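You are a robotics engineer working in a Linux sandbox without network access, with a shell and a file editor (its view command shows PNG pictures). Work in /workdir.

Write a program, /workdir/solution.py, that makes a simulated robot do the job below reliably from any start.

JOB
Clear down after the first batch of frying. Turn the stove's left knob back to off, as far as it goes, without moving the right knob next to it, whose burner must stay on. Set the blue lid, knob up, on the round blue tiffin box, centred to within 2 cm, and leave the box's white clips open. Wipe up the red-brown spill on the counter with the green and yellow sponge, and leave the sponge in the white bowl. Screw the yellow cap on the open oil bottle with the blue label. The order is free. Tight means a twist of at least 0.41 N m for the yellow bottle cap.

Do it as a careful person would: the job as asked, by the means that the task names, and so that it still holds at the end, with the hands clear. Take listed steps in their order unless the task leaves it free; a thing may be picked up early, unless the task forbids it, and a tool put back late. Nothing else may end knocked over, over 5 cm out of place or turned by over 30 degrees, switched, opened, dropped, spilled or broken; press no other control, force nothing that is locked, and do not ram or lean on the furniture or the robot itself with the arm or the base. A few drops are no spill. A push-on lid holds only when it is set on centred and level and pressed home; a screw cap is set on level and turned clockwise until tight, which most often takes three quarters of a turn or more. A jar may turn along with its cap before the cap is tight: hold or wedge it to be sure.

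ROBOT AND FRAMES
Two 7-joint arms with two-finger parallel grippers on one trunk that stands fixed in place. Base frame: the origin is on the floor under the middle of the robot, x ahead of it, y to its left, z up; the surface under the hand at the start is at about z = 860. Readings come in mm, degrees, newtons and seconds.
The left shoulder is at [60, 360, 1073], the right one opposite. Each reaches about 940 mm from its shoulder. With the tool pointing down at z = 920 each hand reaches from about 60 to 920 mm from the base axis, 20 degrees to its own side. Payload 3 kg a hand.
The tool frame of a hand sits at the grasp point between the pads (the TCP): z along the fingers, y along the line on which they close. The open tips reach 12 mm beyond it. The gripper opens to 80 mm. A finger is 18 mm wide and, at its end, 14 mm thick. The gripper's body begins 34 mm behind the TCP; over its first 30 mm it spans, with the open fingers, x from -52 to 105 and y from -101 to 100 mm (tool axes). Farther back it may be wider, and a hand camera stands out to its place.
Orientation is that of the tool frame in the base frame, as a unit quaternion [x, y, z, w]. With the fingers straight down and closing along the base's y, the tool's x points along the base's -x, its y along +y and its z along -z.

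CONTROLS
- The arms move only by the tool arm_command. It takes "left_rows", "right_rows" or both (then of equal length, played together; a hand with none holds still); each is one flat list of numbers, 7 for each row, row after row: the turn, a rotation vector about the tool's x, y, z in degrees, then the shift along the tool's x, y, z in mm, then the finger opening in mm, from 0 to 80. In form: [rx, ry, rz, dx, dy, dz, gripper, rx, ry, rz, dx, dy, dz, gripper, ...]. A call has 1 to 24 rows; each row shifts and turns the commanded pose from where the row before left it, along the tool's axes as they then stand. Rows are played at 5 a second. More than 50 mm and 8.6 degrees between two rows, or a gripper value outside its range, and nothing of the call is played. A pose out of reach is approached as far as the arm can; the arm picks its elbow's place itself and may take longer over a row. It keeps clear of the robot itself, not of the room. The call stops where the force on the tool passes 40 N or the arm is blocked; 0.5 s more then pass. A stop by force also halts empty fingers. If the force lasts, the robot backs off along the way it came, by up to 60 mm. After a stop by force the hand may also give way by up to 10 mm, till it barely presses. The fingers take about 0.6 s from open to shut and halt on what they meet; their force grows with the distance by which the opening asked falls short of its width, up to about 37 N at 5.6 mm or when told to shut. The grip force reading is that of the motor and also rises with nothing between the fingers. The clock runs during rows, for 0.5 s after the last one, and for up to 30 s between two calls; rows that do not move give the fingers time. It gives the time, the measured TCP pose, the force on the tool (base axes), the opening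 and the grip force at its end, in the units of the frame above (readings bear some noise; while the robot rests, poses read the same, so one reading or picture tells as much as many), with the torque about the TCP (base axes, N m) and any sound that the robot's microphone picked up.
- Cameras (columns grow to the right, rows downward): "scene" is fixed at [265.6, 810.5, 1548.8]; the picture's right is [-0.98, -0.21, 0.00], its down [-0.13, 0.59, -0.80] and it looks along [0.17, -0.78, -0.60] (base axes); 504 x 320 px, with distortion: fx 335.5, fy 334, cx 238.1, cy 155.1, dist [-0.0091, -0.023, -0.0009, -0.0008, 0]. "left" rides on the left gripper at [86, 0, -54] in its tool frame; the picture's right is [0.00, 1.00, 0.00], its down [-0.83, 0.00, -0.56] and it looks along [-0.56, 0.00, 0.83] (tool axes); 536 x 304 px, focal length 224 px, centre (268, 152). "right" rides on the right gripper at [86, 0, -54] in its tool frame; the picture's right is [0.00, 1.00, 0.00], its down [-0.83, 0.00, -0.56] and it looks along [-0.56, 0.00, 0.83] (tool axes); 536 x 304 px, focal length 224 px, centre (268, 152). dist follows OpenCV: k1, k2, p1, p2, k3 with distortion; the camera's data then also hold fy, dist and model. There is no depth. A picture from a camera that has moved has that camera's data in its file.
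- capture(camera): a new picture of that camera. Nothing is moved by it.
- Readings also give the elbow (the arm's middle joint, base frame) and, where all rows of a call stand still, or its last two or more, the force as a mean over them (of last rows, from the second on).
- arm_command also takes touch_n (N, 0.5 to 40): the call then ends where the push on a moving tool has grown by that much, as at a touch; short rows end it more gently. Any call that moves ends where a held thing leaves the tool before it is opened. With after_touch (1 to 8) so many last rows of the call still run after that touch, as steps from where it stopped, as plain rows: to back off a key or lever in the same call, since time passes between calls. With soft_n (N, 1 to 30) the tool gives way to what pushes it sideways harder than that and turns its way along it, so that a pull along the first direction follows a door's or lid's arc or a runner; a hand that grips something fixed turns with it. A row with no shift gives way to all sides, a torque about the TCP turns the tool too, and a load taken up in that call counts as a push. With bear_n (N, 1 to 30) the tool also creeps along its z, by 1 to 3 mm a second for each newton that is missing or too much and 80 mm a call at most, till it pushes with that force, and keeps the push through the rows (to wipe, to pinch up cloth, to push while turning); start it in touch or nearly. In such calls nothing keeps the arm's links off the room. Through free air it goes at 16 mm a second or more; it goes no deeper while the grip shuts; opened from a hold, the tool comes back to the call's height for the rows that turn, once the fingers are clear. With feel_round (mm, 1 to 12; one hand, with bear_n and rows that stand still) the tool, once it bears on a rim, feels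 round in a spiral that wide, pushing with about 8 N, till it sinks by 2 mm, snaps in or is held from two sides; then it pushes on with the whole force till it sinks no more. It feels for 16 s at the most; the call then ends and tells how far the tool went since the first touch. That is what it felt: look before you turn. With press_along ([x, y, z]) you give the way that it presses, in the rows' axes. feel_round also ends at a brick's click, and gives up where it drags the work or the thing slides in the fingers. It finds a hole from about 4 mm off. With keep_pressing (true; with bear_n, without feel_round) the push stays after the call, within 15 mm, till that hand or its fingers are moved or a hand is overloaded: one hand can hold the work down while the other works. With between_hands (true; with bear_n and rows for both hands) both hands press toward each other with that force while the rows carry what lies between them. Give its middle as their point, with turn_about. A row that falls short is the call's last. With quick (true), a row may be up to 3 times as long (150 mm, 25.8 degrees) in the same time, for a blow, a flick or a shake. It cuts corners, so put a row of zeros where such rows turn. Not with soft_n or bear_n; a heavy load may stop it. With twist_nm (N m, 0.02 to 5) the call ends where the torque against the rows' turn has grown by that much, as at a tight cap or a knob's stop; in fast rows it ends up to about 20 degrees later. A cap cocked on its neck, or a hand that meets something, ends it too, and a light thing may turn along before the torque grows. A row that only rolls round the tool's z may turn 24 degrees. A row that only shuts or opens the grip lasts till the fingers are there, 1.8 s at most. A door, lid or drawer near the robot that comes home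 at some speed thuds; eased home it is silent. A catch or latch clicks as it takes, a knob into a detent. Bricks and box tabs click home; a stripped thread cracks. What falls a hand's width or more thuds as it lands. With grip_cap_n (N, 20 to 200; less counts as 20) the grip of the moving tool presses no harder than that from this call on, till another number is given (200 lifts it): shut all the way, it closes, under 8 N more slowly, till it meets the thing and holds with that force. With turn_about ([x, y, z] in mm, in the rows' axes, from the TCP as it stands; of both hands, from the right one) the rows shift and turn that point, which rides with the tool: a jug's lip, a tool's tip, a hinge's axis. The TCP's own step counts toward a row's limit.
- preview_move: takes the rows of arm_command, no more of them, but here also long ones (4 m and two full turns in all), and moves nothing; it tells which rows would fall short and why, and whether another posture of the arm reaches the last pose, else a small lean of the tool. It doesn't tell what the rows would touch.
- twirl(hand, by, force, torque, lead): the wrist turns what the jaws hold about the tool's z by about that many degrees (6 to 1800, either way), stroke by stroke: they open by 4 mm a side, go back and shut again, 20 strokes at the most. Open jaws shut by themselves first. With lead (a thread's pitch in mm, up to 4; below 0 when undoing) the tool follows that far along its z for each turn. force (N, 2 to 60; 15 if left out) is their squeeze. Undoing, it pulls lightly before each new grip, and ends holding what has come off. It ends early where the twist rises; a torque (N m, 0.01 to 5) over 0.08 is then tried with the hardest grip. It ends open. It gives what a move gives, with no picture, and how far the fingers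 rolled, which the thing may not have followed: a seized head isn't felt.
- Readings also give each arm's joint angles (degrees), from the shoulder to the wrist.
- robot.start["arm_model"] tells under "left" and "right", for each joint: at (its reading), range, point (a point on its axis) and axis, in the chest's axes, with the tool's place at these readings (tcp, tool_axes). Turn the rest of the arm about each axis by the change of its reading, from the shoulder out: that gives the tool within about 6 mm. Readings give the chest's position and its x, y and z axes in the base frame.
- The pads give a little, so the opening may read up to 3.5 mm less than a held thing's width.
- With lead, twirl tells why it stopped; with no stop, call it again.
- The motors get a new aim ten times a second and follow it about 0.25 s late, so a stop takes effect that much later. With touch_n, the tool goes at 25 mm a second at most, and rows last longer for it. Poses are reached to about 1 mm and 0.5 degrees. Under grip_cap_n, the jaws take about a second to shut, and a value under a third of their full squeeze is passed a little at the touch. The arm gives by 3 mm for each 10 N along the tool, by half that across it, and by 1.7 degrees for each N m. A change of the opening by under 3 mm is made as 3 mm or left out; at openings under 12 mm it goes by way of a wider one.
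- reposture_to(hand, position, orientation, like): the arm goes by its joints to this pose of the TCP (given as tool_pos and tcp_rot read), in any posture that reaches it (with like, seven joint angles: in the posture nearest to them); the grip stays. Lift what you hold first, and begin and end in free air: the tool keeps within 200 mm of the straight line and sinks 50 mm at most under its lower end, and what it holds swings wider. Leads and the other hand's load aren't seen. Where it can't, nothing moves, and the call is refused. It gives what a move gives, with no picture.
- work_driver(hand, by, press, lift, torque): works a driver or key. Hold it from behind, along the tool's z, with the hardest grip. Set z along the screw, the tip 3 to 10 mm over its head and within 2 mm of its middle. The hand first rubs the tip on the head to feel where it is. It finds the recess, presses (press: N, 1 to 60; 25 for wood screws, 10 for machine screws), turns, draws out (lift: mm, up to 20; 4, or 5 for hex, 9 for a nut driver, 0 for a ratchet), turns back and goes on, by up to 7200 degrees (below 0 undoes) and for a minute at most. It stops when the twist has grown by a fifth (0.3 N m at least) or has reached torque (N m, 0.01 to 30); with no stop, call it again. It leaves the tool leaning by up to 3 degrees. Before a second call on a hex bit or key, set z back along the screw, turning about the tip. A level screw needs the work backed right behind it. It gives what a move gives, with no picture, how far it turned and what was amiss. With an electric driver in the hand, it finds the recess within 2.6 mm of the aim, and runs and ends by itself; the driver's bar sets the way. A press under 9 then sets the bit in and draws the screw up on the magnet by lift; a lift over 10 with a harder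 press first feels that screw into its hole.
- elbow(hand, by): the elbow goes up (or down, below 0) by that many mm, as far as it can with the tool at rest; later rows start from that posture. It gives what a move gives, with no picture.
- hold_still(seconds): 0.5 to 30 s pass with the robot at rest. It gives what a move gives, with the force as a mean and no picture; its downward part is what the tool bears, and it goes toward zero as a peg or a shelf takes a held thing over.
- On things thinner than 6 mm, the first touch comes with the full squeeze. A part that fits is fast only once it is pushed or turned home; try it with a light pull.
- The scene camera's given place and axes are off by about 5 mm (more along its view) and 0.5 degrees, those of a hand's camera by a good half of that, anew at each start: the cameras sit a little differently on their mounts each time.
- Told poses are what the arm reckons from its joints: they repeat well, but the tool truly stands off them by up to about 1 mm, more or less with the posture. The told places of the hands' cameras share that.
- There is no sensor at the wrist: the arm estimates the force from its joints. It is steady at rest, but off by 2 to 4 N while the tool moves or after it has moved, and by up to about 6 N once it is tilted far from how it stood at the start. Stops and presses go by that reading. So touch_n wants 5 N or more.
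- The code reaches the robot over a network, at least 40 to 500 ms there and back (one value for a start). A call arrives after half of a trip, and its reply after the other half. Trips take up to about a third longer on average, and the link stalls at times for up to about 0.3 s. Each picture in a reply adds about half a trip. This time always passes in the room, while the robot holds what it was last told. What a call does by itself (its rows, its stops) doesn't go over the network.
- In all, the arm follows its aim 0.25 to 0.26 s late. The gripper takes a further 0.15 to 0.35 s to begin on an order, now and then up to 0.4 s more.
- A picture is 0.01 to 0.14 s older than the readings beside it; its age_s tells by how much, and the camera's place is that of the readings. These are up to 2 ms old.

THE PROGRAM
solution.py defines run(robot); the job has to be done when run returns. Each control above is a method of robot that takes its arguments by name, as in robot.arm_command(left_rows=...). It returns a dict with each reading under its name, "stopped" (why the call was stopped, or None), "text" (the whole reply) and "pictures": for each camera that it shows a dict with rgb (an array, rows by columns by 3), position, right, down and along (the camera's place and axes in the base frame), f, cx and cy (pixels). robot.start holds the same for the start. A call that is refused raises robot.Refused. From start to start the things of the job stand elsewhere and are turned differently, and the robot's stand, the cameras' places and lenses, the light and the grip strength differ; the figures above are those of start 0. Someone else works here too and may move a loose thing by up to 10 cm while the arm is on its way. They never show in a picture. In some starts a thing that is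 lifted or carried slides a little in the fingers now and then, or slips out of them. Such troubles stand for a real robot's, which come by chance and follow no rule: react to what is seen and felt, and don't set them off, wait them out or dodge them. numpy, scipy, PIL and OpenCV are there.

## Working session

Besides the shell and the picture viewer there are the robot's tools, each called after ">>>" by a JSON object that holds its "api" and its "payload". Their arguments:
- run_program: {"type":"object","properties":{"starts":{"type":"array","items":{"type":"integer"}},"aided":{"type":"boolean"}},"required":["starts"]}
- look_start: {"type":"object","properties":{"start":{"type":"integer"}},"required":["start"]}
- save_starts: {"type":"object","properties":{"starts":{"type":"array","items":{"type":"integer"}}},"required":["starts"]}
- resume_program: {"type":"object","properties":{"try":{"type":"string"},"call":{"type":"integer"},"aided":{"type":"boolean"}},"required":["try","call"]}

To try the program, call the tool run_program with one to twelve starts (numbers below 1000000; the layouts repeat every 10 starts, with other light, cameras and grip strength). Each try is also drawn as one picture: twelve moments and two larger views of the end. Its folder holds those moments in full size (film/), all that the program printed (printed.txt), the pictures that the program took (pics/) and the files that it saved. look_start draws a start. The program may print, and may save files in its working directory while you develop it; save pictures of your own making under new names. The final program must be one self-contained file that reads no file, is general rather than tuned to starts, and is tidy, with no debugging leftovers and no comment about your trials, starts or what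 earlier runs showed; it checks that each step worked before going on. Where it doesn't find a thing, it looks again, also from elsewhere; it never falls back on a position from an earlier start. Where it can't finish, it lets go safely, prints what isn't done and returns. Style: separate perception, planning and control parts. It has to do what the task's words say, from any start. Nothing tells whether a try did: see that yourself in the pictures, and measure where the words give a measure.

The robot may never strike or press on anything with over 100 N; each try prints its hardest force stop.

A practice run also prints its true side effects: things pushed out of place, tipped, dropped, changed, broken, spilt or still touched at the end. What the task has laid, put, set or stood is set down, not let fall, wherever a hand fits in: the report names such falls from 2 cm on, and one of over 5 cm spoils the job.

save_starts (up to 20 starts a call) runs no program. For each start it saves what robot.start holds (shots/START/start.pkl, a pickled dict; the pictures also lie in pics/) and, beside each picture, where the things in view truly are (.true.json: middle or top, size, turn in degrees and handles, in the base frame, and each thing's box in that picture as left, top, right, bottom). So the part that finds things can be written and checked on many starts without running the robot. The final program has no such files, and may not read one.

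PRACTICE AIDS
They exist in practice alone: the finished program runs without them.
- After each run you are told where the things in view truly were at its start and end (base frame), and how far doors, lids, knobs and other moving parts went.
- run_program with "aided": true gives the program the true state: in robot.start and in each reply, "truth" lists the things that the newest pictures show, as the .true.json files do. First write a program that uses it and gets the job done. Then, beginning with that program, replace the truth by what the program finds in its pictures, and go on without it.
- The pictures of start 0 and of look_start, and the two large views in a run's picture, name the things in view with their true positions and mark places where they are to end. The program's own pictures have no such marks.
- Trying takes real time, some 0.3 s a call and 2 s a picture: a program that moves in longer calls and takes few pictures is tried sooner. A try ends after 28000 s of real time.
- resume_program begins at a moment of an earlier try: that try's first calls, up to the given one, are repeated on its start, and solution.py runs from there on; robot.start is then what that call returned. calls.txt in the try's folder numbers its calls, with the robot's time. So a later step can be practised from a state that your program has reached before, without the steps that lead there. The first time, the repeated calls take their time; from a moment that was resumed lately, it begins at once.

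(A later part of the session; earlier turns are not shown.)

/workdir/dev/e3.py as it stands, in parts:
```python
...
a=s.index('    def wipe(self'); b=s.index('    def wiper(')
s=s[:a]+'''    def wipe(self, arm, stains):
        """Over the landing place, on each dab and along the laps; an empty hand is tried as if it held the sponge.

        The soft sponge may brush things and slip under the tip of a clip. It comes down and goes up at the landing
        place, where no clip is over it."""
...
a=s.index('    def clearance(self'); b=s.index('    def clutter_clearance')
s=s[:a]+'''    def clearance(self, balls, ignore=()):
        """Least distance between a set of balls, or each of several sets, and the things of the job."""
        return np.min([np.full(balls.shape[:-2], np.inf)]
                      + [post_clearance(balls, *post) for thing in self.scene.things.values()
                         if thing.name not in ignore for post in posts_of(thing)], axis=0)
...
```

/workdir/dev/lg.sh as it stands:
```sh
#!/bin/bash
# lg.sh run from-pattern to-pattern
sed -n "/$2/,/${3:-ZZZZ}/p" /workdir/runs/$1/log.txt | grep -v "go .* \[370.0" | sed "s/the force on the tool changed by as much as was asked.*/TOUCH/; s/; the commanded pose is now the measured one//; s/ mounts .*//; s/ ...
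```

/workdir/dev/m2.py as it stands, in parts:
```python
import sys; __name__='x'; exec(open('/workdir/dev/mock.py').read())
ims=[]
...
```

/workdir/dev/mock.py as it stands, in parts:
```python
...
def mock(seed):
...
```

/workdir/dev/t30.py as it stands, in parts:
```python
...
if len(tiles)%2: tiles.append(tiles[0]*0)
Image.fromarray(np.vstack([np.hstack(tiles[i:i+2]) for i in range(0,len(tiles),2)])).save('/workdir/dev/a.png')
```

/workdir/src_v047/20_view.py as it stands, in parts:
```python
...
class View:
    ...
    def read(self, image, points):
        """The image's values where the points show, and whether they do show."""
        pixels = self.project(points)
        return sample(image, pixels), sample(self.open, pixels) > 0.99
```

```bash
cd /workdir && cat src/20_view.py src/22_fit.py src/24_counter.py src/26_stove.py
```

```text
# ======================================================================================
# Perception: one picture
# ======================================================================================

def colour_mask(rgb, colour):
    hue, saturation, value = cv2.split(cv2.cvtColor(rgb.astype(np.float32) / 255, cv2.COLOR_RGB2HSV))
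    chroma = saturation * value
    dark = np.percentile(value, 25)

    def hued(low, high, least_saturation, least_chroma):
        return (wrap(hue - (low + high) / 2) ** 2 < ((high - low) / 2) ** 2) \
            & (saturation > least_saturation) & (chroma > least_chroma)

    if colour == "blue":
        return hued(190, 232, 0.52, 0.10) | hued(190, 232, 0.3, 0.2)
    if colour == "yellow":
        return hued(34, 62, 0.4, 0.11) | hued(34, 62, 0.22, 0.2)
    if colour == "sponge":
        return hued(34, 66, 0.35, 0.10) | hued(104, 170, 0.25, 0.045)
    if colour == "brown":
        return hued(6, 26, 0.33, 0.09)
    if colour == "white":
        return (saturation < 0.24) & (value > min(2.4 * dark, 0.42))
    bare = (value < 2.4 * dark) & ((saturation < 0.3) | hued(200, 240, 0, 0) & (saturation < 0.52))
    # Glare fades into the dark counter without an edge.
    smooth, count = ndimage.label(ndimage.gaussian_gradient_magnitude(np.log(value + 0.1), 1.2) < 0.045)
    mostly_bare = np.r_[False, ndimage.mean(bare, smooth, range(1, count + 1)) > 0.6]
    return bare | mostly_bare[smooth] & (saturation < 0.3)


def remounted(camera, mount):
    """The camera's true pose: the told one, shifted and turned (degrees) in its own axes."""
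    return Pose(camera.p + camera.R @ mount[:3], camera.R @ Rotation.from_rotvec(mount[3:], degrees=True).as_matrix())


def sample(image, pixels):
    return ndimage.map_coordinates(image, [pixels[..., 1], pixels[..., 0]], order=1, cval=0.0)


class View:
    """A picture with its camera. The covers are convex sets of points that hide what lies behind them."""

    def __init__(self, picture, mount, covers=()):
        self.rgb = np.asarray(picture["rgb"], np.uint8)
        self.focal = np.array([picture["f"], picture.get("fy", picture["f"])])
        self.middle = np.array([picture["cx"], picture["cy"]]) - 0.5
        if picture.get("dist") is not None:
            lens = np.vstack([np.c_[np.diag(self.focal), self.middle], Z])
            self.rgb = cv2.undistort(self.rgb, lens, np.array(picture["dist"]))
        axes = np.column_stack([picture[k] for k in ("right", "down", "along")])
        self.told = Pose(np.array(picture["position"], float), Rotation.from_matrix(axes).as_matrix())
        self.camera = remounted(self.told, mount)
        self.masks = {}
        hidden = np.zeros(self.rgb.shape[:2], bool)
        for cover in covers:
            hidden |= self.silhouette(cover)
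        self.open = ndimage.binary_erosion(~hidden, iterations=3).astype(np.float32)

    def project(self, points, camera=None):
        camera = camera or self.camera
        local = (points - camera.p) @ camera.R
        return self.middle + self.focal * local[..., :2] / np.maximum(local[..., 2:], 5.0)

    def on_level(self, pixel, z):
        """The point of that height that the pixel shows; None if its ray does not go down to it."""
        ray = self.camera.R @ np.r_[(pixel - self.middle) / self.focal, 1.0]
        return self.camera.p + ray * (z - self.camera.p[2]) / ray[2] if ray[2] < -0.15 else None

    def silhouette(self, points):
        image = np.zeros(self.rgb.shape[:2], np.uint8)
        hull = cv2.convexHull(np.clip(self.project(points), -4000, 4000).round().astype(np.int32))
        return cv2.fillConvexPoly(image, hull, 1) > 0

    def mask(self, colour):
        """How much each pixel is of that colour, from 0 to 1."""
        if colour not in self.masks:
            mask = colour_mask(cv2.GaussianBlur(self.rgb, (0, 0), 0.6), colour).astype(np.float32)
            mask = cv2.morphologyEx(mask, cv2.MORPH_CLOSE, np.ones((3, 3)))
            self.masks[colour] = cv2.GaussianBlur(mask, (0, 0), 0.7)
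        return self.masks[colour]

    def read(self, image, points):
        """The image's values where the points show, and whether they do show."""
        pixels = self.project(points)
        return sample(image, pixels), sample(self.open, pixels) > 0.99


# ======================================================================================
# Perception: things, found by laying their outlines on the edges of their colours
# ======================================================================================

Edges = namedtuple("Edges", "points pixels normals shown")
Sighting = namedtuple("Sighting", "thing support view edges")
Calibration = namedtuple("Calibration", "mount counter misfit")
OUTLINE_POINTS = 96
MOUNT_SPREAD = np.array([1.0, 1.0, 2.5, 0.12, 0.12, 0.12])


def outline(view, thing):
    """Points of the thing, in its own axes, evenly spread round the edge of its coloured part."""
    points = SHAPES[thing.name].points
    if thing.name == "bottle":
        toward = view.camera.p[:2] - thing.p[:2]
        radius, (low, high) = points[0, 0], points[[0, -1], 2]
        half = np.degrees(np.arccos(min(1.0, radius / np.linalg.norm(toward))))
        arc = bearing(toward) - thing.yaw + np.linspace(-half, half, 25)
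        loop = np.array([[*(radius * heading(a)), h] for h, way in ((low, arc), (high, arc[::-1])) for a in way])
    else:
        loop = points[cv2.convexHull(view.project(set_out(points, thing)).astype(np.float32), returnPoints=False)[:, 0]]
    if cv2.contourArea(view.project(set_out(loop, thing)).astype(np.float32), oriented=True) < 0:
        loop = loop[::-1]
    loop = np.vstack([loop, loop[:1]])
    length = np.r_[0, np.cumsum(np.linalg.norm(np.diff(view.project(set_out(loop, thing)), axis=0), axis=1))]
    steps = np.linspace(0, length[-1], OUTLINE_POINTS, endpoint=False)
    return np.column_stack([np.interp(steps, length, column) for column in loop.T])


def nearest_edges(view, thing, reach):
    """For each point of the outline that shows, the nearest place within reach where the colour ends."""
    points = outline(view, thing)
    pixels = view.project(set_out(points, thing))
    along = np.roll(pixels, -1, 0) - np.roll(pixels, 1, 0)
    normals = np.c_[along[:, 1], -along[:, 0]] / (np.linalg.norm(along, axis=1)[:, None] + 1e-9)
    offsets = np.arange(-np.ceil(reach), np.ceil(reach) + 1)
    probes = pixels[:, None] + offsets[:, None] * normals[:, None]
    level, shows = sample(view.mask(SHAPES[thing.name].colour), probes) - 0.5, sample(view.open, probes) > 0.99
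    ends = (level[:, :-1] > 0) & (level[:, 1:] <= 0) & shows[:, :-1] & shows[:, 1:]
    where = np.where(ends, offsets[:-1] + level[:, :-1] / np.maximum(level[:, :-1] - level[:, 1:], 1e-6), np.inf)
    where = where[np.arange(len(where)), np.abs(where).argmin(1)]
    found = np.isfinite(where)
    return Edges(points[found], pixels[found] + where[found, None] * normals[found], normals[found],
                 int((found | shows[:, len(offsets) // 2]).sum()))


def misses(view, thing, edges, camera=None):
    """How far, in pixels, each edge lies outside the thing's outline."""
    return ((edges.pixels - view.project(set_out(edges.points, thing), camera)) * edges.normals).sum(1)


def apparent_radius(view, thing):
    return np.sqrt(cv2.contourArea(view.project(set_out(outline(view, thing), thing)).astype(np.float32)) / np.pi)


def filling(view, thing):
    """How well the thing's colour fills its outline; it is over 1 for a thing that shows as it should."""
    inside = np.zeros(view.open.shape, np.uint8)
    cv2.fillPoly(inside, [view.project(set_out(outline(view, thing), thing)).round().astype(np.int32)], 1)
    shape, inside = SHAPES[thing.name], inside * view.open
    return (view.mask(shape.colour) * inside).sum() / (shape.fill * (inside.sum() + 1))


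def fit(view, thing, any_height=False, least_shown=0.45):
    """Moves a guess until its outline lies on the edges in the picture; None if it does not fit.
    A guess that leans may do so at any height and slant."""
    leans = thing.lean.any()
    free = np.eye(6)[[True, True, any_height or leans, thing.name == "sponge", leans, leans]]

    def moved(step):
        change = step[1:] @ free
        return Thing(thing.name, thing.p + change[:3], thing.yaw + change[3], thing.lean + change[4:])

    def cost(step):
        bleed = 0.9 + 0.9 * np.tanh(step[0])
        return np.r_[misses(view, moved(step), edges) - bleed, 2 * step[0], 0.02 * step[1:]]

    size = apparent_radius(view, thing)
    if not 3 < size < 400:
        return None
    for share in (0.5, 0.3, 0.15, 0.06):
        reach = max(3.5, share * size)
        edges = nearest_edges(view, thing, reach)
        if len(edges.points) < 16:
            return None
        solved = least_squares(cost, np.zeros(1 + len(free)), loss="cauchy", f_scale=reach / 3, ftol=1e-4)
        thing = moved(solved.x)
    close = (np.abs(solved.fun[:len(edges.points)]) < 1.0 + 0.03 * size).sum()
    if edges.shown < least_shown * OUTLINE_POINTS or close < 0.65 * edges.shown or filling(view, thing) < 1:
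        return None
    return Sighting(thing, close / OUTLINE_POINTS, view, edges)


def patches(view, colour):
    """The middle and radius of each patch of that colour, and of each round swelling in one."""
    mask = (view.mask(colour) * view.open > 0.5).astype(np.uint8)
    for left, top, width, height, area in cv2.connectedComponentsWithStats(mask)[2][1:]:
        if area > 30:
            yield np.array([left + width / 2, top + height / 2]), max(width, height) / 2
    depth = cv2.distanceTransform(mask, cv2.DIST_L2, 5)
    labels, count = ndimage.label((depth == ndimage.maximum_filter(depth, 25)) & (depth > 6))
    for row, column in ndimage.maximum_position(depth, labels, range(1, count + 1)):
        yield np.array([column, row], float), depth[row, column]


def guesses(view, name, z):
    """Where a thing standing at that height might be."""
    shape, places = SHAPES[name], []
    for pixel, radius in patches(view, shape.colour):
        middle = view.on_level(pixel, z + shape.points[:, 2].mean())
        if middle is None or any(distance(middle, place) < 8 for place in places):
            continue
        guess = Thing(name, at(middle, z), 0.0)
        if 0.5 < radius / (apparent_radius(view, guess) + 1e-6) < 2.6:
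            places.append(middle)
            yield from (guess._replace(yaw=yaw) for yaw in ((0, 45, 90, 135) if name == "sponge" else (0,)))


def is_credible(view, thing):
    """The cap stands on the bare counter, unlike a cup of spice; the bowl is evenly bright, unlike a steel dish."""
    if thing.name == "cap":
        bare, shows = view.read(view.mask("bare"), set_out(rings((radius_of("cap") + 22, 0)), thing))
        return bare[shows].sum() > 0.68 * shows.sum()
    if thing.name == "bowl":
        inside = view.silhouette(set_out(SHAPES["bowl"].points * (0.9, 0.9, 1), thing)) & (view.open > 0.5)
        dim, bright = np.percentile(view.rgb.max(-1)[inside], (15, 85)) if inside.any() else (0, 1)
        return dim > 0.62 * bright
    return True


def find(views, name, z, expected=None, **options):
    """The sightings of a thing that stands at height z. One that is expected is sought near its place only."""
    sightings = []
    for view in views:
        for guess in itertools.chain(guesses(view, name, z), [expected] if expected else []):
            if not expected or distance(guess.p[:2], expected.p[:2]) < 220:
                sightings.append(fit(view, guess, **options))
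    return [seen for seen in sightings
            if seen and (expected or seen.support > 0.55) and is_credible(seen.view, seen.thing)]


def best_of(sightings):
    return max(sightings, key=lambda sighting: sighting.support, default=None)


def is_alike(thing, other):
    """Whether two estimates of a thing agree, but for small errors."""
    return distance(thing.p, other.p) < 12 and distance(thing.lean, other.lean) < 8 \
        and (thing.name != "sponge" or abs(wrap(thing.yaw - other.yaw, 180)) < 10)


def find_leaning_lid(views, box):
    """The lid where it has come to rest aslant on or against the box; None unless several views agree on that."""
    fits = [fit(view, guess._replace(lean=slant * heading(bearing(guess.p - box.p) + 90)))
            for view in views for guess in guesses(view, "lid", box.p[2] + 50) for slant in (-25, 20, 45, 70)
            if distance(guess.p, box.p) < 250]
    fits = list(filter(None, fits))
    groups = [{seen.view: seen for seen in fits if is_alike(seen.thing, first.thing)}.values() for first in fits]
    best = max(groups, key=lambda group: sum(seen.support ** 2 for seen in group), default=[])
    if len(best) < 2:
        return None
    p, lean = (np.median([getattr(seen.thing, field) for seen in best], axis=0) for field in ("p", "lean"))
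    return Thing("lid", p, 0.0, lean) if np.linalg.norm(lean) > 6 else None


def clip_bearing(views, box):
    """How the box is turned, told by its white clips."""
    clip = np.array([[out, across, 48] for out in (92, 100, 108, 116) for across in (-12, -6, 0, 6, 12)])
    points = np.array([set_out(clip, box._replace(yaw=yaw)) for yaw in range(360)])
    whiteness = np.zeros(360)
    for view in views:
        beside = view.mask("white") * view.open * ~view.silhouette(set_out(SHAPES["box"].points, box))
        white = view.read(beside, points)[0].mean(1)
        whiteness += white - np.maximum(np.roll(white, 20), np.roll(white, -20)).clip(0, white)
    return float(ndimage.gaussian_filter1d(sum(np.roll(whiteness, -turned) for turned in CLIPS), 1.0, mode="wrap").argmax())


def fit_mount(sightings, counter):
    """A camera's error on its mount, and the counter's height, from sightings of one thing from several sides."""
    first = sightings[0].thing

    def residuals(v):
        thing = first._replace(p=first.p + v[6:9])
        return [misses(s.view, thing, s.edges, remounted(s.view.told, v[:6])) - v[9] for s in sightings]

    def cost(v):
        return np.concatenate([*residuals(v), v[:6] / MOUNT_SPREAD, [(first.p[2] + v[8] - counter) / 2, v[9]]])

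    v = least_squares(cost, np.zeros(10), loss="soft_l1", f_scale=2.0).x
    return Calibration(v[:6], first.p[2] + v[8], max(np.median(np.abs(r)) for r in residuals(v)))


def calibrate(sightings, counter):
    """Like fit_mount, but one sighting may be left out. None if they do not agree, as when the thing was moved."""
    if len(sightings) < 4:
        return None
    best = fit_mount(sightings, counter)
    if best.misfit > 0.55 and len(sightings) > 5:
        best = min((fit_mount(some, counter) for some in itertools.combinations(sightings, len(sightings) - 1)),
                   key=lambda calibration: calibration.misfit)
    return best if best.misfit < 1.2 else None


# ======================================================================================
# Perception: the counter, seen as level maps
# ======================================================================================

class Chart:
    """A level grid of cells over a part of the counter."""

    def __init__(self, low, high, cell):
        self.low, self.cell = np.array(low, float), cell
        self.xy = np.stack(np.meshgrid(*[np.arange(a, b, cell) for a, b in zip(low, high)], indexing="ij"), -1)

    def points(self, z):
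        return np.dstack([self.xy, np.full(self.xy.shape[:2], z)])

    def near(self, xy, radius):
        return np.linalg.norm(self.xy - xy[:2], axis=-1) < radius

    def lookup(self, values, xy):
        return ndimage.map_coordinates(values, ((np.atleast_2d(xy)[:, :2] - self.low) / self.cell).T,
                                       order=1, mode="nearest")

    def room(self, taken):
        """Each cell's distance to the nearest taken cell."""
        return ndimage.distance_transform_edt(~taken) * self.cell if taken.any() else np.full(taken.shape, 1e3)


WORKSPACE = Chart((120, -650), (1000, 700), 3.0)
REACH = 920.0


def behind(view, things, points):
    """Which of the points lie in line with one of the things."""
    hidden = np.zeros(view.open.shape, bool)
    for hull in itertools.chain(*map(hulls, things)):
        hidden |= view.silhouette(hull)
    return view.read(ndimage.binary_dilation(hidden, iterations=3) * 1.0, points)[0] > 0


def votes(views, colour, z, things=()):
    """For each cell at that height: how many views show it in that colour, and how many show it at all."""
    agree, show = np.zeros((2, *WORKSPACE.xy.shape[:2]))
    for view in views:
        level, shows = view.read(view.mask(colour), WORKSPACE.points(z))
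        shows &= ~behind(view, things, WORKSPACE.points(z))
        agree += shows & (level > 0.5)
        show += shows
    return agree, show


def other_things(views, z, things):
    """The cells at that height that no view sees through to the bare counter, the things of the job apart."""
    bare, show = votes(views, "bare", z, things)
    taken = (bare == 0) & (show > 0)
    return ndimage.binary_opening(ndimage.binary_closing(taken, iterations=2), iterations=2)


def front_edge(views, counter):
    """How far ahead the bare counter begins."""
    bare, show = votes(views, "bare", counter)
    is_counter = bare.sum(1) > 0.7 * show.sum(1)
    return WORKSPACE.xy[np.argmax(ndimage.binary_opening(is_counter, iterations=3)), 0, 0]


def find_spill(views, counter, things):
    """The middle of the red-brown patch that lies flat on the bare counter, within reach; None if none shows."""
    brown, show = votes(views, "brown", counter, things)
    bare = votes(views, "bare", counter, things)[0]
    flat = (brown == show) & (show > 0) & WORKSPACE.near(np.zeros(2), REACH)
    labels, count = ndimage.label(ndimage.binary_opening(flat, iterations=3))
    best, best_score = None, 0.0
    for label in range(1, count + 1):
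        patch = labels == label
        away = WORKSPACE.room(patch)
        border = (away > 9) & (away < 24) & (show > 0)
        score = bare[border].sum() / (show[border].sum() + 1)
        if 700 < patch.sum() * WORKSPACE.cell ** 2 < 20000 and score > max(best_score, 0.78):
            best, best_score = WORKSPACE.xy[patch].mean(0), score
    return best


def find_stains(views, centre, counter, things):
    """The places round the centre that are redder than the counter; None if the views show too little of it."""
    chart = Chart(centre - 125, centre + 125, 1.5)
    points = chart.points(counter)
    red, shown, stained = np.zeros((3, *points.shape[:2]), bool)
    for view in views:
        rgb = cv2.GaussianBlur(view.rgb.astype(np.float32), (0, 0), 0.9)
        redness, shows = view.read((rgb[..., 0] - rgb[..., 1]) / (rgb[..., 1] + 15), points)
        shows &= chart.near(centre, 123) & ~behind(view, things, points)
        if shows.sum() > 1000:
            red |= shows & (redness > np.median(redness[shows]) + 0.17)
            shown |= shows
    labels, count = ndimage.label(red, np.ones((3, 3)))
    for label in range(1, count + 1):
        patch = labels == label
        # Patterns and other things run on out of the region; a stain ends inside it.
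        if patch.sum() > 3 and not (patch & ~chart.near(centre, 115)).any():
            stained |= patch
    return chart.xy[stained] if shown[chart.near(centre, 60)].mean() > 0.7 else None


def lies_in_bowl(view, bowl):
    """Whether a view from above shows the sponge, and shows it within the bowl's rim."""
    sponge = view.mask("sponge") * view.open
    rim, round_rim = (view.silhouette(set_out(rings((radius, height_of("bowl"))), bowl)) for radius in (75, 100))
    return sponge[rim].mean() > 0.12 and sponge[round_rim & ~rim].sum() < 0.1 * sponge[rim].sum()


# ======================================================================================
# Perception: the stove's knobs, which sit on an upright panel that faces the robot
# ======================================================================================

KNOB_SPACING = 90.0
BAR_STANDOFF = 25.0
BAR_AT_OFF = 120.0
# The white lettering and dots round a knob: to the right, up, width and height.
KNOB_MARKS = [(-30.5, 16.5, 11, 4.5), (-30.5, -16.5, 12, 4.5), (26.5, -19, 11, 4),
              (-20, 11.5, 2.5, 2.5), (-20, -11.5, 2.5, 2.5), (15, -18, 2.5, 2.5)]
PANEL_LEFT, PANEL_RIGHT, PANEL_HALF_HEIGHT = -48.0, 132.0, 23.0


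def panel_pattern(cell):
    """How the panel looks round its two knobs."""
    fine = 0.25
    right, up = np.meshgrid(np.arange(PANEL_LEFT, PANEL_RIGHT, fine),
                            np.arange(PANEL_HALF_HEIGHT, -PANEL_HALF_HEIGHT, -fine))
    pattern = np.zeros(right.shape, np.float32)
    for knob in (0, KNOB_SPACING):
        pattern[np.hypot(right - knob, up) < 20] = -0.35
        for r, u, width, height in KNOB_MARKS:
            pattern[(np.abs(right - knob - r) < width / 2) & (np.abs(up - u) < height / 2)] = 1.0
    return cv2.GaussianBlur(pattern, (0, 0), cell / fine * 0.8)[::int(cell / fine), ::int(cell / fine)]


def log_brightness(view):
    return np.log(view.rgb.astype(np.float32).mean(-1) + 12)


def match_panel(views, low, high, cell, depth_step):
    """The place within a box for the left knob's foot at which the views best show the panel, and how well."""
    pattern = panel_pattern(cell)
    y, z = np.meshgrid(np.arange(high[1] - PANEL_LEFT, low[1] - PANEL_RIGHT, -cell),
                       np.arange(high[2] + PANEL_HALF_HEIGHT, low[2] - PANEL_HALF_HEIGHT, -cell))
    images = [log_brightness(view) for view in views]
    best = (-1.0, None)
    for x in np.arange(low[0], high[0], depth_step):
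        score = 0.0
        for view, image in zip(views, images):
            level, shows = view.read(image, np.dstack([np.full(y.shape, x), y, z]))
            whole = cv2.matchTemplate(shows.astype(np.float32), np.ones_like(pattern), cv2.TM_CCORR) > 0.97 * pattern.size
            score = score + whole * cv2.matchTemplate(level.astype(np.float32), pattern, cv2.TM_CCOEFF_NORMED)
        row, column = np.unravel_index(np.argmax(score), score.shape)
        if score[row, column] / len(views) > best[0]:
            best = (score[row, column] / len(views), np.array([x, high[1] - column * cell, high[2] - row * cell]))
    return best


def find_left_knob(views, counter, expected=None):
    """Where the left knob's axis meets the panel; None if the views do not show both knobs."""
    if expected is None:
        expected = match_panel(views, (650, -400, counter + 20), (1100, 500, counter + 110), 2.0, 5.0)[1]
    score, knob = match_panel(views, expected - (12, 8, 8), expected + (12, 8, 8), 0.5, 1.0)
    return knob if score > 0.45 else None


def bar_angle(view, knob):
    """How far the knob's bar is turned clockwise from upright."""
    angles = np.arange(-45, 135, 1.5)
    along, across = np.meshgrid(np.arange(-13, 13.1, 1.0), np.arange(-6, 6.1, 0.5))
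    image, strength = log_brightness(view), []
    for angle in angles:
        points = np.dstack([np.full(along.shape, -BAR_STANDOFF), across, along]) @ turn(X, angle).T + knob
        strength.append((np.diff(np.median(view.read(image, points)[0], axis=1)) ** 2).sum())
    return float(angles[np.argmax(ndimage.gaussian_filter1d(strength, 1.5, mode="wrap"))])
```

```bash
cd /workdir && ls runs | tail -20; ls runs/048_start300 runs/048_start300/film; cat dev/mock.py
```

```text
046_start324
046_start325
046_start326
046_start327
046_start328
046_start329
047_start400
047_start401
047_start402
047_start403
047_start404
047_start405
047_start406
047_start407
047_start408
047_start409
047_start410
047_start411
048_start300
048_start302
runs/048_start300:
calls.txt
film
film.png
log.txt
pics
printed.txt
shots.pkl
solution.py

runs/048_start300/film:
00_0s.png
01_18s.png
02_39s.png
03_51s.png
04_71s.png
05_86s.png
06_103s.png
07_118s.png
08_137s.png
09_152s.png
10_179s.png
11_198s.png
import traceback,os; VERBOSE=os.environ.get('V')
import sys,pickle,glob,time,io,contextlib as _c
exec(''.join(open(f).read() for f in sorted(glob.glob('/workdir/src/*.py'))))
START=pickle.load(open('/workdir/shots/0/start.pkl','rb'))
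def rooms(off):
    run={0:'037_start310',50:'037_start305',100:'037_start303'}[off]
    V=[View(sh['pic'],sh['mount']) for sh in pickle.load(open(f'/workdir/runs/{run}/shots.pkl','rb'))[:2]]
    for v,sh in zip(V,pickle.load(open(f'/workdir/runs/{run}/shots.pkl','rb'))[:2]): v.open=sh['open'].astype(np.float32)
    things=[f.thing for n in SHAPES if (f:=best_of(find(V,n,860.)))]
    things=[t._replace(yaw=clip_bearing(V,t)) if t.name=='box' else t for t in things]
    on=WORKSPACE.xy[...,0]>front_edge(V,860.)+20
    return WORKSPACE.room(other_things(V,860.,things)|~on),WORKSPACE.room(other_things(V,945.,things)&on)
try: ROOMS=pickle.load(open('/workdir/dev/rooms.pk','rb'))
except FileNotFoundError: ROOMS={o:rooms(o) for o in (0,50,100)}; pickle.dump(ROOMS,open('/workdir/dev/rooms.pk','wb'))
RANGES={'bottle':((290,500),(-280,-90)),'sponge':((260,420),(-80,110)),'bowl':((300,450),(-490,-260)),'lid':((300,480),(130,350)),'box':((420,780),(100,410))}
DISCS={'bottle':(395,-195,105),'sponge':(330,15,95),'bowl':(365,-390,115),'lid':(370,235,110),'box':(600,270,215)}
REAL={0:(0,(325,308),(626,216),(319,7),(406,-117),(385,-388)),1:(50,(320,211),(570,243),(318,76),(314,-173),(396,-414)),2:(100,(455,273),(762,283),(387,59),(436,-71),(345,-338)),3:(100,(386,390),(730,315),(362,72),(412,-147),(410,-331)),4:(0,(349,285),(568,132),(275,72),(454,-218),(397,-372)),5:(50,(309,357),(668,266),(365,98),(314,-169),(317,-397)),6:(100,(314,291),(515,253),(320,96),(475,-112),(353,-352)),7:(100,(385,274),(599,272),(311,110),(358,-104),(318,-315)),8:(100,(401,318),(658,301),(306,165),(400,-71),(416,-320)),9:(100,(441,279),(428,489),(364,93),(451,-49),(330,-183))}
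def spot(rng,n,seed):
    if seed<1000: return [rng.uniform(*r) for r in RANGES[n]]
    while True:
        p=np.array(DISCS[n][:2])+DISCS[n][2]*np.sqrt(rng.uniform())*heading(rng.uniform(0,360))
        if n!='box' or p[1]>130: return p
def layout(seed):
    if seed<0:
        l=-seed%10; off,*P=REAL[l]; import re as _re
        yaw=[float(x.split()[-1]) for x in open(f'/workdir/runs/037_start{300+l if l else 310}/log.txt') if 'note sponge' in x][0]
        T={n:Thing(n,at(p,860),yaw if n=='sponge' else [189,61,28,87,1,288,24,23,347,43][l] if n=='box' else 0.) for n,p in zip(('lid','box','sponge','bottle','bowl','cap'),P+[(320,-130+off)])}
        return off,T,np.array([498.,-21+off])
    rng=np.random.default_rng(seed); off=int(rng.choice([0,50,100])); T={'cap':Thing('cap',np.array([320.,-130+off,860]),0.)}
    spill=np.array([498.,-21+off])
    for n,(xr,yr) in RANGES.items():
        while True:
            t=Thing(n,at(spot(rng,n,seed),860)+off*Y,rng.uniform(0,360) if n in('sponge','box') else 0.)
            posts=posts_of(t)
            if any(distance(a[0],b[0])-a[1]-b[1]<18 for a in posts for o in T.values() for b in posts_of(o)): continue
            if any(distance(a[0],spill)-a[1]<(45 if a[1]>25 else 20) for a in posts): continue
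            if any(WORKSPACE.lookup(ROOMS[off][0],a[0])[0]<a[1]-(25 if n in('bowl','box','lid') else 15) for a in posts[:1]): continue
            T[n]=t; break
    return off,T,spill
WIDTH={'lid':27,'cap':31,'sponge':31,'bottle':68,'box':3}
import inspect
class Loose(ArmModel): pass
exec(__import__('textwrap').dedent(open('/workdir/src/30_model.py').read().split('    def follow(')[1].split('    def posture')[0].join(['    def follow(',''])).replace('+ 5','+ 1').replace('- 5','- 1').replace('38.0','28.0')); Loose.follow=follow
class Robot:
    class Refused(Exception): pass
    def __init__(s,T):
        s.start={k:v for k,v in START.items()}; s.r=dict(s.start,stopped=None,text='fingers rolled: 400 rose to the torque'); s.T=T
        s.M={h:Loose(START,h) for h in HANDS}; s.q={h:s.M[h].rest.copy() for h in HANDS}; s.held={h:None for h in HANDS}; s.worst=(1e9,); s.n=0; s.short=0
        for h in HANDS: s.publish(h)
        s.start=dict(s.r); s.aim={h:s.M[h].forward(s.q[h])[0] for h in HANDS}
    def publish(s,h):
        p=s.M[h].forward(s.q[h])[0]; s.r.update({f'{h}_tool_pos':p.p,f'{h}_tcp_rot':Rotation.from_matrix(p.R).as_quat(),f'{h}_joint angles':s.q[h].copy()})
    def check(s,h,q,how):
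        p=s.M[h].forward(q)[0]; balls=np.vstack([placed(np.vstack([HAND_BODY,finger_balls(s.r[f'{h}_finger_gap'])]),p),s.M[h].links(q)])
        for n,t in s.T.items():
            if n in s.held.values() or n in s.gone or n==s.dropping or distance(t.p[:2],p.p[:2])<(110 if n=='bottle' and abs(p.R[2,2])<.3 or n=='box' and s.sliding=='box' else 45) and how=='rows': continue
            c=min(post_clearance(balls,*post) for post in posts_of(t))
            if c<s.worst[0]: s.worst=(round(float(c)),n,h,'>'.join(f.name for f in traceback.extract_stack()[3:-4] if f.name not in('move','play')))
    def arm_command(s,left_rows=None,right_rows=None,**o):
        h='left' if left_rows else 'right'; s.n+=1
        for row in np.reshape(left_rows or right_rows,(-1,7)):
            a=s.aim[h]; a=Pose(a.p+a.R@row[3:6],a.R@Rotation.from_rotvec(row[:3],degrees=True).as_matrix())
            q=s.M[h].follow(a,s.q[h])
            for d in (5,-5,12,-12):
                if q is None: q=s.M[h].follow(a,s.q[h]+d*np.eye(7)[2])
            if q is None and not s.short and VERBOSE: print('SHORT',h,a.p.round(),s.q[h].round(),[f.name for f in traceback.extract_stack()[3:-1]])
            if q is None: s.short+=1; s.aim[h]=s.M[h].forward(s.q[h])[0]; break
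            s.q[h],s.aim[h]=q,a; g=row[6]
            if g<33 and not s.held[h]: s.held[h]=min(WIDTH,key=lambda n:abs(distance(s.T[n].p[:2],a.p[:2])-GRIPS[n].out) if n not in s.held.values() else 1e9); s.from_=a.p
            if g>39 and s.held[h]:
                if s.sliding: s.T[s.held[h]]=s.T[s.held[h]]._replace(p=s.T[s.held[h]].p+at(a.p-s.from_,0))
                s.held[h]=None
            s.r[f'{h}_finger_gap']=WIDTH[s.held[h]] if s.held[h] else g; s.r[f'{h}_finger_force']=20 if s.held[h] else 0
            s.check(h,q,'rows')
        s.publish(h); return dict(s.r)
    def reposture_to(s,hand,position,orientation,like):
        for q in np.linspace(s.q[hand],like,12): s.check(hand,q,'travel')
        s.q[hand]=np.array(like); s.aim[hand]=s.M[hand].forward(s.q[hand])[0]; s.publish(hand); s.n+=1; return dict(s.r)
    def twirl(s,**o): s.gone.add('cap'); return dict(s.r)
G=globals()
def mock(seed):
    off,T,spill=layout(seed); robot=Robot(T); robot.gone=set(); robot.dropping=robot.sliding=None; robot.step=''; T0={n:t.p[:2].round().tolist()+[round(t.yaw)] for n,t in T.items()}; notes=[]
    Arm.view=lambda s,**k:None
    def recognise(s,views,wanted=(),**k):
        out={}
        for n in wanted:
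            if n in s.scene.done_with or any(a.load and a.load.name==n for a in s.arms): continue
            s.scene.note(T[n]._replace(p=T[n].p.copy())); out[n]=Sighting(T[n],1,None,None)
        return out
    Worker.recognise=recognise
    def survey(s):
        for a in s.upper_first(): s.rest(a)
        s.recognise([],SHAPES); s.scene.bare_room,s.scene.clutter_room=ROOMS[off]; return [None,None]
    Worker.survey=survey
    def let_go(s,arm):
        n=robot.dropping=arm.load.name; LET_GO(s,arm); robot.dropping=None; T[n]=s.scene.things[n]; notes.append(f'{arm.hand[0]}:{n}')
        if n=='sponge' and distance(T[n].p[:2],T['bowl'].p[:2])<30: robot.gone.add(n)
    Worker.let_go=let_go
    def slide(s,n,to):
        robot.sliding=n; notes.append(f'SLIDE {n} {(to-T[n].p)[:2].round().astype(int).tolist()}')
        try: SLIDE(s,n,to)
        finally: robot.sliding=None
    Worker.slide=slide
    Worker.check_load=lambda s,a:True
    Worker.lower=lambda s,a,p:(a.settle(p),0)[1]
    full=np.array([spill+r*heading(a)*(27,38) for a in range(0,360,12) for r in (.3,.6,.8,1)]); left=[full]
    def rub2(arm,over,dabs,laps,lowest):
        RUB(arm,over,dabs,laps,lowest)
        for d in list(dabs)+list(laps):
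            c=d.p+d.R@arm.load.offset; left[0]=left[0][(SPONGE_SOLE-np.abs((left[0]-c[:2])@d.R[:2,:2])).min(-1)<0]
    G.update(filling=lambda *a:1,find_spill=lambda *a:spill,find_stains=lambda *a:np.repeat(left[0],12,0),rub=rub2,lies_in_bowl=lambda v,b:'sponge' in robot.gone,
      find_left_knob=lambda *a:np.array([944,5+off,906.]),bar_angle=lambda *a:120,inspect_lid=lambda *a:None,
      sweep_bar=lambda arm,k,R,a:(arm.move(*(knob_pose(k,R,arm.opening,*p) for p in ((-14,0,0),(4,-14,10),(4,16,-3),(-14,15,0)))),True)[1],
      seat_cap=lambda w,arm,b:arm.settle(load_pose(arm.load,b.p+CAP_SEAT*Z,arm.aim.R)))
    w=Worker(robot); t=time.time(); log=[]
    w.survey(); cal=[len(w.planner.views_round(a,min((T['lid'],T['bowl']),key=lambda t:distance(t.p,a.model.shoulder)))) for a in w.arms]
    for what,step in STEPS[1:]:
        robot.step=what.split()[0]
        for k in range(2):
            try: step(w); break
            except Trouble as e: log.append(f'{robot.step}: {e}'); w.make_safe()
        else: log.append('FAILED '+robot.step)
    print(seed,'FAIL' if any('FAILED' in l for l in log) else 'ok','cal',cal,'worst',robot.worst,'short',robot.short,'left',len(left[0]),' '.join(notes),'%.0fs'%(time.time()-t),*(['\n     ',log,'\n     ',off,T0] if log else []),flush=True)
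LET_GO,RUB,SLIDE=Worker.let_go,rub,Worker.slide
if __name__=='__main__':
    for seed in (range(int(sys.argv[1]),int(sys.argv[2])) if sys.argv[1]!='-' else map(int,sys.argv[2:])): mock(seed)
```

View /workdir/runs/048_start300/film.png

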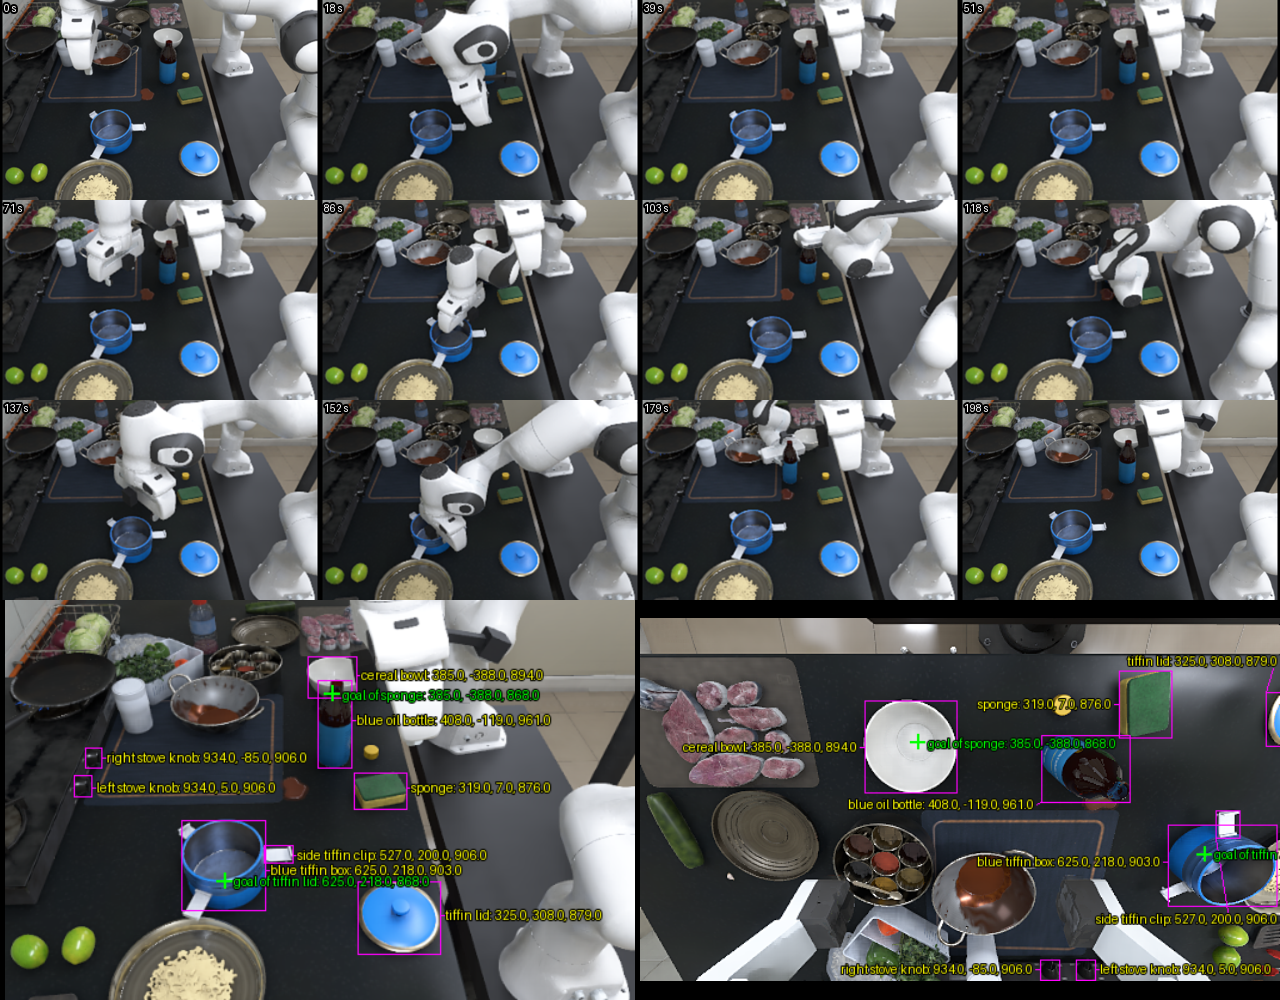

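```bash
cd /workdir && cat runs/048_start300/printed.txt; W=210 dev/lg.sh 048_start300 "= slides" "ZZZ" | head -120
```

```text
Done: calibrate the hand cameras.
slide box [627. 215. 861.] [558. 255. 861.]
  now [556. 251. 861.] 190
slide bottle [ 406. -118.  861.] [ 486. -118.  861.]
  now [ 486. -119.  861.] 0
Done: slides.
Done: put back what was in the way.
calls 120 cpu 35
===== slides after call 34
35 shot 16 left
36 shot 17 right
   note box [626.8,214.9,860.5] 189  err [0.8,-1.1,0.5]
   note lid [326.1,306.9,860.5] 0  err [1.1,-1.1,0.5]
   note bottle [405.9,-117.9,860.5] 0  err [-0.1,-0.9,0.5]
   note cap [319.4,-131.8,860.5] 0  err [-0.6,-1.8,0.5]
   note sponge [318.7,5.7,860.5] 14  err [-0.3,-1.3,0.5]
   note bowl [383.4,-388.7,860.5] 0  err [-1.6,-0.7,0.5]
   go right merit 20 [582.5,162,938.5] yaw 140 tilt 0 [44,39,0,53,0,87,-95]
37 t71 repos r n0  [582.5,162,1125.6] gap 80.0 0.0 F [-1,0,0] q [45,38,0,53,0,87,-95] 
38 shot 18 right
   note box [625,214.9,860.5] 313  err [-1,-1.1,0.5]
39 t73 r n5  [580.5,161.8,1018.4] gap 40.0 0.1 F [-0,3,1] q [44,37,0,71,0,70,-94] 
40 shot 19 right
   note box [625.5,215.1,860.5] 66  err [-0.5,-0.9,0.5]
41 t75 r n2  [580.8,162.4,970.8] gap 40.0 0.1 F [-0,2,0] q [44,39,0,74,0,65,-94] 
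42 shot 20 right
   note box [625.7,215.9,860.5] 67  err [-0.3,-0.1,0.5]
43 t77 r n1  [581.1,163.2,971.1] gap 40.0 0.2 F [0,2,0] q [44,40,0,74,0,65,-94] 
44 t79 r n8 {'touch_n': 10} [581.1,163.2,938.3] gap 40.0 0.3 F [-0,0,1] q [45,41,0,76,0,61,-94] 
45 t80 r n1 {'grip_cap_n': 200.0} [581.4,163.2,938.6] gap 5.6 41.6 F [0,0,1] q [45,41,0,76,0,61,-94] 
46 t82 r n3  [581.4,162.8,943.2] gap 5.6 42.1 F [-1,1,-4] q [45,41,0,75,0,62,-94] 
47 t86 r n16 {'touch_n': 15} [513.6,201.9,944.8] gap 5.6 42.0 F [1,-0,-2] q [50,38,1,81,0,60,-88] 
48 t87 r n4  [513.2,201.2,939.4] gap 5.6 42.4 F [-1,2,0] q [50,38,1,82,0,59,-88] 
49 t88 r n1 {'grip_cap_n': 200.0} [513.1,201.4,938.4] gap 29.6 0.1 F [-0,2,1] q [50,38,1,82,0,59,-88] 
50 t90 r n1 {'grip_cap_n': 200.0} [513.1,201.4,938.3] gap 39.7 0.0 F [-0,2,1] q [50,38,1,82,0,59,-88] 
   note box [557.5,254.9,860.5] 67  err [2.5,1.9,0.5]
51 t91 r n6  [513,200.3,1019] gap 39.7 0.1 F [-0,1,-1] q [49,33,1,77,-1,68,-88] 
52 t94 r n3  [512.7,199.8,1125.3] gap 39.7 0.1 F [-1,1,-1] q [21,42,50,62,-30,88,-75] 
53 t97 repos r n0  [369.8,-310,1290.2] gap 39.7 0.0 F [1,2,0] q [7,-32,0,116,2,108,7] 
54 shot 21 left
55 shot 22 right
   note box [556.5,251.3,860.5] 190  err [1.5,-1.7,0.5]
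   note lid [326.3,306.8,860.5] 0  err [1.3,-1.2,0.5]
   note bottle [406,-118.3,860.5] 0  err [0,-1.3,0.5]
   note cap [319.3,-131.4,860.5] 0  err [-0.7,-1.4,0.5]
   note sponge [320.9,6.3,860.5] 13  err [1.9,-0.7,0.5]
   note bowl [383.3,-388.7,860.5] 0  err [-1.7,-0.7,0.5]
   go left merit 27 [404.5,-112.5,964] yaw 105 tilt 85 [43,-30,0,150,124,38,45]
56 t103 repos l n0  [378.2,-16.7,1185.4] gap 80.0 0.1 F [-1,0,2] q [42,-30,1,150,125,39,45] 
57 shot 23 left
   note bottle [406.4,-116.2,860.5] 0  err [0.4,0.8,0.5]
58 t106 l n9  [379.4,-13.9,972] gap 80.0 0.1 F [-2,0,3] q [38,-1,-1,157,138,66,15] 
59 shot 24 left
   note bottle [406.1,-117,860.5] 0  err [0.1,0,0.5]
60 t108 l n2  [388.9,-55.5,968.8] gap 80.0 0.1 F [-2,1,1] q [40,4,1,150,142,64,14] 
61 shot 25 left
   note bottle [406.3,-117.4,860.5] 0  err [0.3,-0.4,0.5]
62 t109 l n2  [396.8,-81.2,966.3] gap 80.0 0.0 F [-1,0,1] q [41,7,2,146,144,62,14] 
63 t112 l n8 {'touch_n': 10} [405.5,-111.7,964] gap 80.0 0.1 F [-2,-0,1] q [42,11,3,141,146,60,14] 
64 t113 l n1 {'grip_cap_n': 200.0} [404.8,-111.8,963.8] gap 58.4 42.5 F [-1,0,1] q [42,11,4,141,147,60,14] 
65 t115 l n3  [404.8,-111.6,968.6] gap 58.4 42.3 F [-1,1,-4] q [42,10,4,141,146,60,14] 
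66 t118 l n16 {'touch_n': 15} [485,-112.1,969.6] gap 58.4 42.1 F [-1,2,-4] q [41,17,-1,130,138,59,21] 
67 t120 l n4  [484.8,-112.2,964] gap 58.4 41.8 F [-3,1,-1] q [41,18,-1,130,138,60,20] 
68 t121 l n1 {'grip_cap_n': 200.0} [484.8,-112.2,963.2] gap 70.4 0.0 F [-3,-0,1] q [41,18,-1,130,138,60,20] 
69 t122 l n1 {'grip_cap_n': 200.0} [484.8,-112.2,963.2] gap 80.0 0.1 F [-3,-0,1] q [41,18,-1,130,138,60,20] 
   note bottle [486,-118.3,860.5] 0  err [0,-1.3,0.5]
70 t124 l n7  [459.6,-14.5,971.6] gap 80.0 0.1 F [-2,-2,1] q [35,7,-4,145,131,66,20] 
71 t126 l n4  [459.2,-15.3,1125.1] gap 80.0 0.0 F [-1,0,0] q [36,-13,-2,144,122,51,39] 
72 t130 repos l n0  [369.4,310,1291.4] gap 80.0 0.0 F [-1,1,0] q [8,-32,0,115,1,108,8] 
73 shot 26 left
74 shot 27 right
   note box [556.3,251.5,860.5] 190  err [1.3,-1.5,0.5]
   note lid [326,307,860.5] 0  err [1,-1,0.5]
   note bottle [485.7,-119,860.5] 0  err [-0.3,-2,0.5]
   note cap [319.6,-131.4,860.5] 0  err [-0.4,-1.4,0.5]
   note sponge [318.4,5.8,860.5] 14  err [-0.6,-1.2,0.5]
   note bowl [383.3,-388.7,860.5] 0  err [-1.7,-0.7,0.5]
===== put back what was in the way after call 74
75 shot 28 left
76 shot 29 right
   note box [556.4,251.7,860.5] 190  err [1.4,-1.3,0.5]
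   note lid [326.3,307.2,860.5] 0  err [1.3,-0.8,0.5]
   note bottle [485.9,-118.8,860.5] 0  err [-0.1,-1.8,0.5]
   note cap [319.8,-131,860.5] 0  err [-0.2,-1,0.5]
   note sponge [318.7,6.1,860.5] 14  err [-0.3,-0.9,0.5]
   note bowl [383.3,-388.7,860.5] 0  err [-1.7,-0.7,0.5]
   go left merit 27 [512.1,304.5,938.5] yaw 40 tilt 0 [6,-18,0,129,0,68,46]
77 t137 repos l n0  [511.9,304.9,1125.3] gap 80.0 0.1 F [-2,1,-1] q [6,-18,0,130,0,68,47] 
78 shot 30 left
   note box [555.8,252.2,860.5] 189  err [0.8,-0.8,0.5]
79 t139 l n5  [510.9,305.2,1018.5] gap 40.0 0.0 F [-2,0,0] q [6,-12,0,140,0,51,46] 
80 shot 31 left
   note box [555.7,252.5,860.5] 313  err [0.7,-0.5,0.5]
81 t140 l n2  [511.2,306.2,970.4] gap 40.0 0.2 F [-2,0,0] q [5,-7,1,143,0,43,46] 
82 shot 32 left
   note box [556.7,251.3,860.5] 92  err [1.7,-1.7,0.5]
83 t142 l n1  [511.8,304.3,970.4] gap 40.0 0.0 F [-1,-0,0] q [5,-7,1,143,0,43,46] 
84 t144 l n8 {'touch_n': 10} [512.6,304.3,938.3] gap 40.0 0.0 F [-0,-0,1] q [5,-3,1,144,0,38,47] 
85 t145 l n1 {'grip_cap_n': 200.0} [512.7,304.3,938.6] gap 3.8 41.7 F [-0,-1,2] q [5,-3,1,144,0,38,46] 
86 t146 l n3  [512.2,304.5,943.7] gap 3.8 41.8 F [0,-1,-2] q [5,-4,1,144,0,39,47] 
87 t150 l n16 {'touch_n': 15} [582.7,267.6,944.2] gap 3.8 42.4 F [-0,-1,-3] q [7,7,2,129,0,43,50] 
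88 t152 l n4  [582.6,267.6,939.3] gap 3.8 41.3 F [-2,-1,-1] q [7,7,2,130,0,42,50] 
89 t153 l n1 {'grip_cap_n': 200.0} [582.7,267.5,938.2] gap 29.8 0.1 F [-1,0,-0] q [7,7,2,130,0,41,50] 
90 t154 l n1 {'grip_cap_n': 200.0} [582.7,267.6,938.1] gap 39.8 0.1 F [-2,-0,-0] q [7,7,2,130,0,41,50] 
   note box [626.8,214.9,860.5] 92  err [1.8,-3.1,0.5]
91 t156 l n6  [582.1,268.1,1017.8] gap 39.8 0.1 F [-2,0,-1] q [7,0,2,126,0,53,50] 
92 t157 l n3  [582.3,268.3,1125.2] gap 39.8 0.0 F [-1,-1,-2] q [7,-5,2,116,0,68,49] 
93 t159 repos l n0  [369.4,310.3,1290.7] gap 39.8 0.1 F [-1,0,-1] q [7,-32,0,115,1,108,7] 
94 shot 33 left
95 shot 34 right
   note box [625.3,215.8,860.5] 190  err [0.3,-2.2,0.5]
   note lid [325.7,307.1,860.5] 0  err [0.7,-0.9,0.5]
   note bottle [485.1,-118.4,860.5] 0  err [-0.9,-1.4,0.5]
   note cap [319,-131.1,860.5] 0  err [-1,-1.1,0.5]
   note sponge [317.9,6.1,860.5] 14  err [-1.1,-0.9,0.5]
   note bowl [383.3,-388.7,860.5] 0  err [-1.7,-0.7,0.5]
96 shot 35 left
97 shot 36 right
   note box [625.5,216.1,860.5] 190  err [0.5,-1.9,0.5]
   note lid [325.9,307.3,860.5] 0  err [0.9,-0.7,0.5]
   note bottle [485.7,-118.7,860.5] 0  err [-0.3,-1.7,0.5]
   note cap [319.5,-131.1,860.5] 0  err [-0.5,-1.1,0.5]
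   note sponge [318.3,5.9,860.5] 14  err [-0.7,-1.1,0.5]
   note bowl [383.3,-388.6,860.5] 0  err [-1.7,-0.6,0.5]
   go right merit 12 [488.3,-124.1,964] yaw -65 tilt 85 [-7,7,0,112,67,115,53]
98 t165 repos r n0  [530.6,-214.1,1184.7] gap 39.7 0.0 F [-2,-0,4] q [-4,7,-3,112,67,115,53] 
99 shot 37 right
   note bottle [483.5,-118.8,860.5] 0  err [-2.5,-1.8,0.5]
```

```bash
cd /workdir && cat dev/m2.py; cat > dev/m4.py <<'E'
import sys; sys.argv=[sys.argv[0]]
exec(open('/workdir/dev/mock.py').read().split("if __name__")[0])
ims=[]
for off in (0,50,100):
    bare,cl=ROOMS[off]
    im=np.zeros((*bare.shape,3),np.uint8); im[bare<=0]=(90,90,90); im[cl<45]+=np.uint8((0,60,0)); im[cl<=0]=(0,0,255)
    im=cv2.resize(im[::-1,::-1],None,fx=1.5,fy=1.5,interpolation=0)
    for x in range(200,1000,100):
        r=int((1000-x)/3*1.5); cv2.line(im,(0,r),(im.shape[1],r),(255,255,255),1); cv2.putText(im,str(x),(0,r),0,.4,(255,255,0))
    for y in range(-600,700,200):
        c=int((700-y)/3*1.5); cv2.line(im,(c,0),(c,im.shape[0]),(255,255,255),1); cv2.putText(im,str(y),(c,12),0,.4,(255,255,0))
    ims.append(im)
cv2.imwrite('/workdir/dev/a.png',np.vstack(ims))
E
python dev/m4.py
```

```text
import sys; __name__='x'; exec(open('/workdir/dev/mock.py').read())
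ims=[]
for seed in map(int,sys.argv[1:]):
    off,T,spill=layout(seed); robot=Robot(T); robot.gone=set(); robot.step=''; robot.dropping=None; w=Worker(robot); P=w.planner
    for t in T.values(): w.scene.note(t)
    w.scene.bare_room,w.scene.clutter_room=ROOMS[off]
    for a in w.arms: w.rest(a)
    st=np.array([spill+r*heading(a)*(27,38) for a in range(0,360,12) for r in (.3,.6,.8,1)])
    m=lambda p:p and round(p.merit)
    print(seed,[(a.hand,'wipe',m(P.wipe(a,st)),'grasp',m(P.grasp(a,T['sponge'],True)),m(P.grasp(a,T['sponge'],False))) for a in w.arms])
    im=np.zeros((480,640,3),np.uint8); px=lambda p:(int((420+off-p[1])*.7),int((900-p[0])*.7))
    for xy in WORKSPACE.xy[ROOMS[off][0]==0]: cv2.circle(im,px(xy),2,(60,60,60),-1)
    for t in T.values():
        for xy,r,h in posts_of(t): cv2.circle(im,px(xy),int(r*.7),(255,255,0),1)
        cv2.putText(im,t.name,px(t.p),0,.4,(255,255,255))
    for p in st: cv2.circle(im,px(p),1,(0,80,255),-1)
    cv2.putText(im,str(seed),(5,20),0,.7,(255,255,255)); ims.append(im)
while len(ims)%2: ims.append(ims[0]*0)
cv2.imwrite('dev/a.png',np.vstack([np.hstack(ims[i:i+2]) for i in range(0,len(ims),2)]))
```

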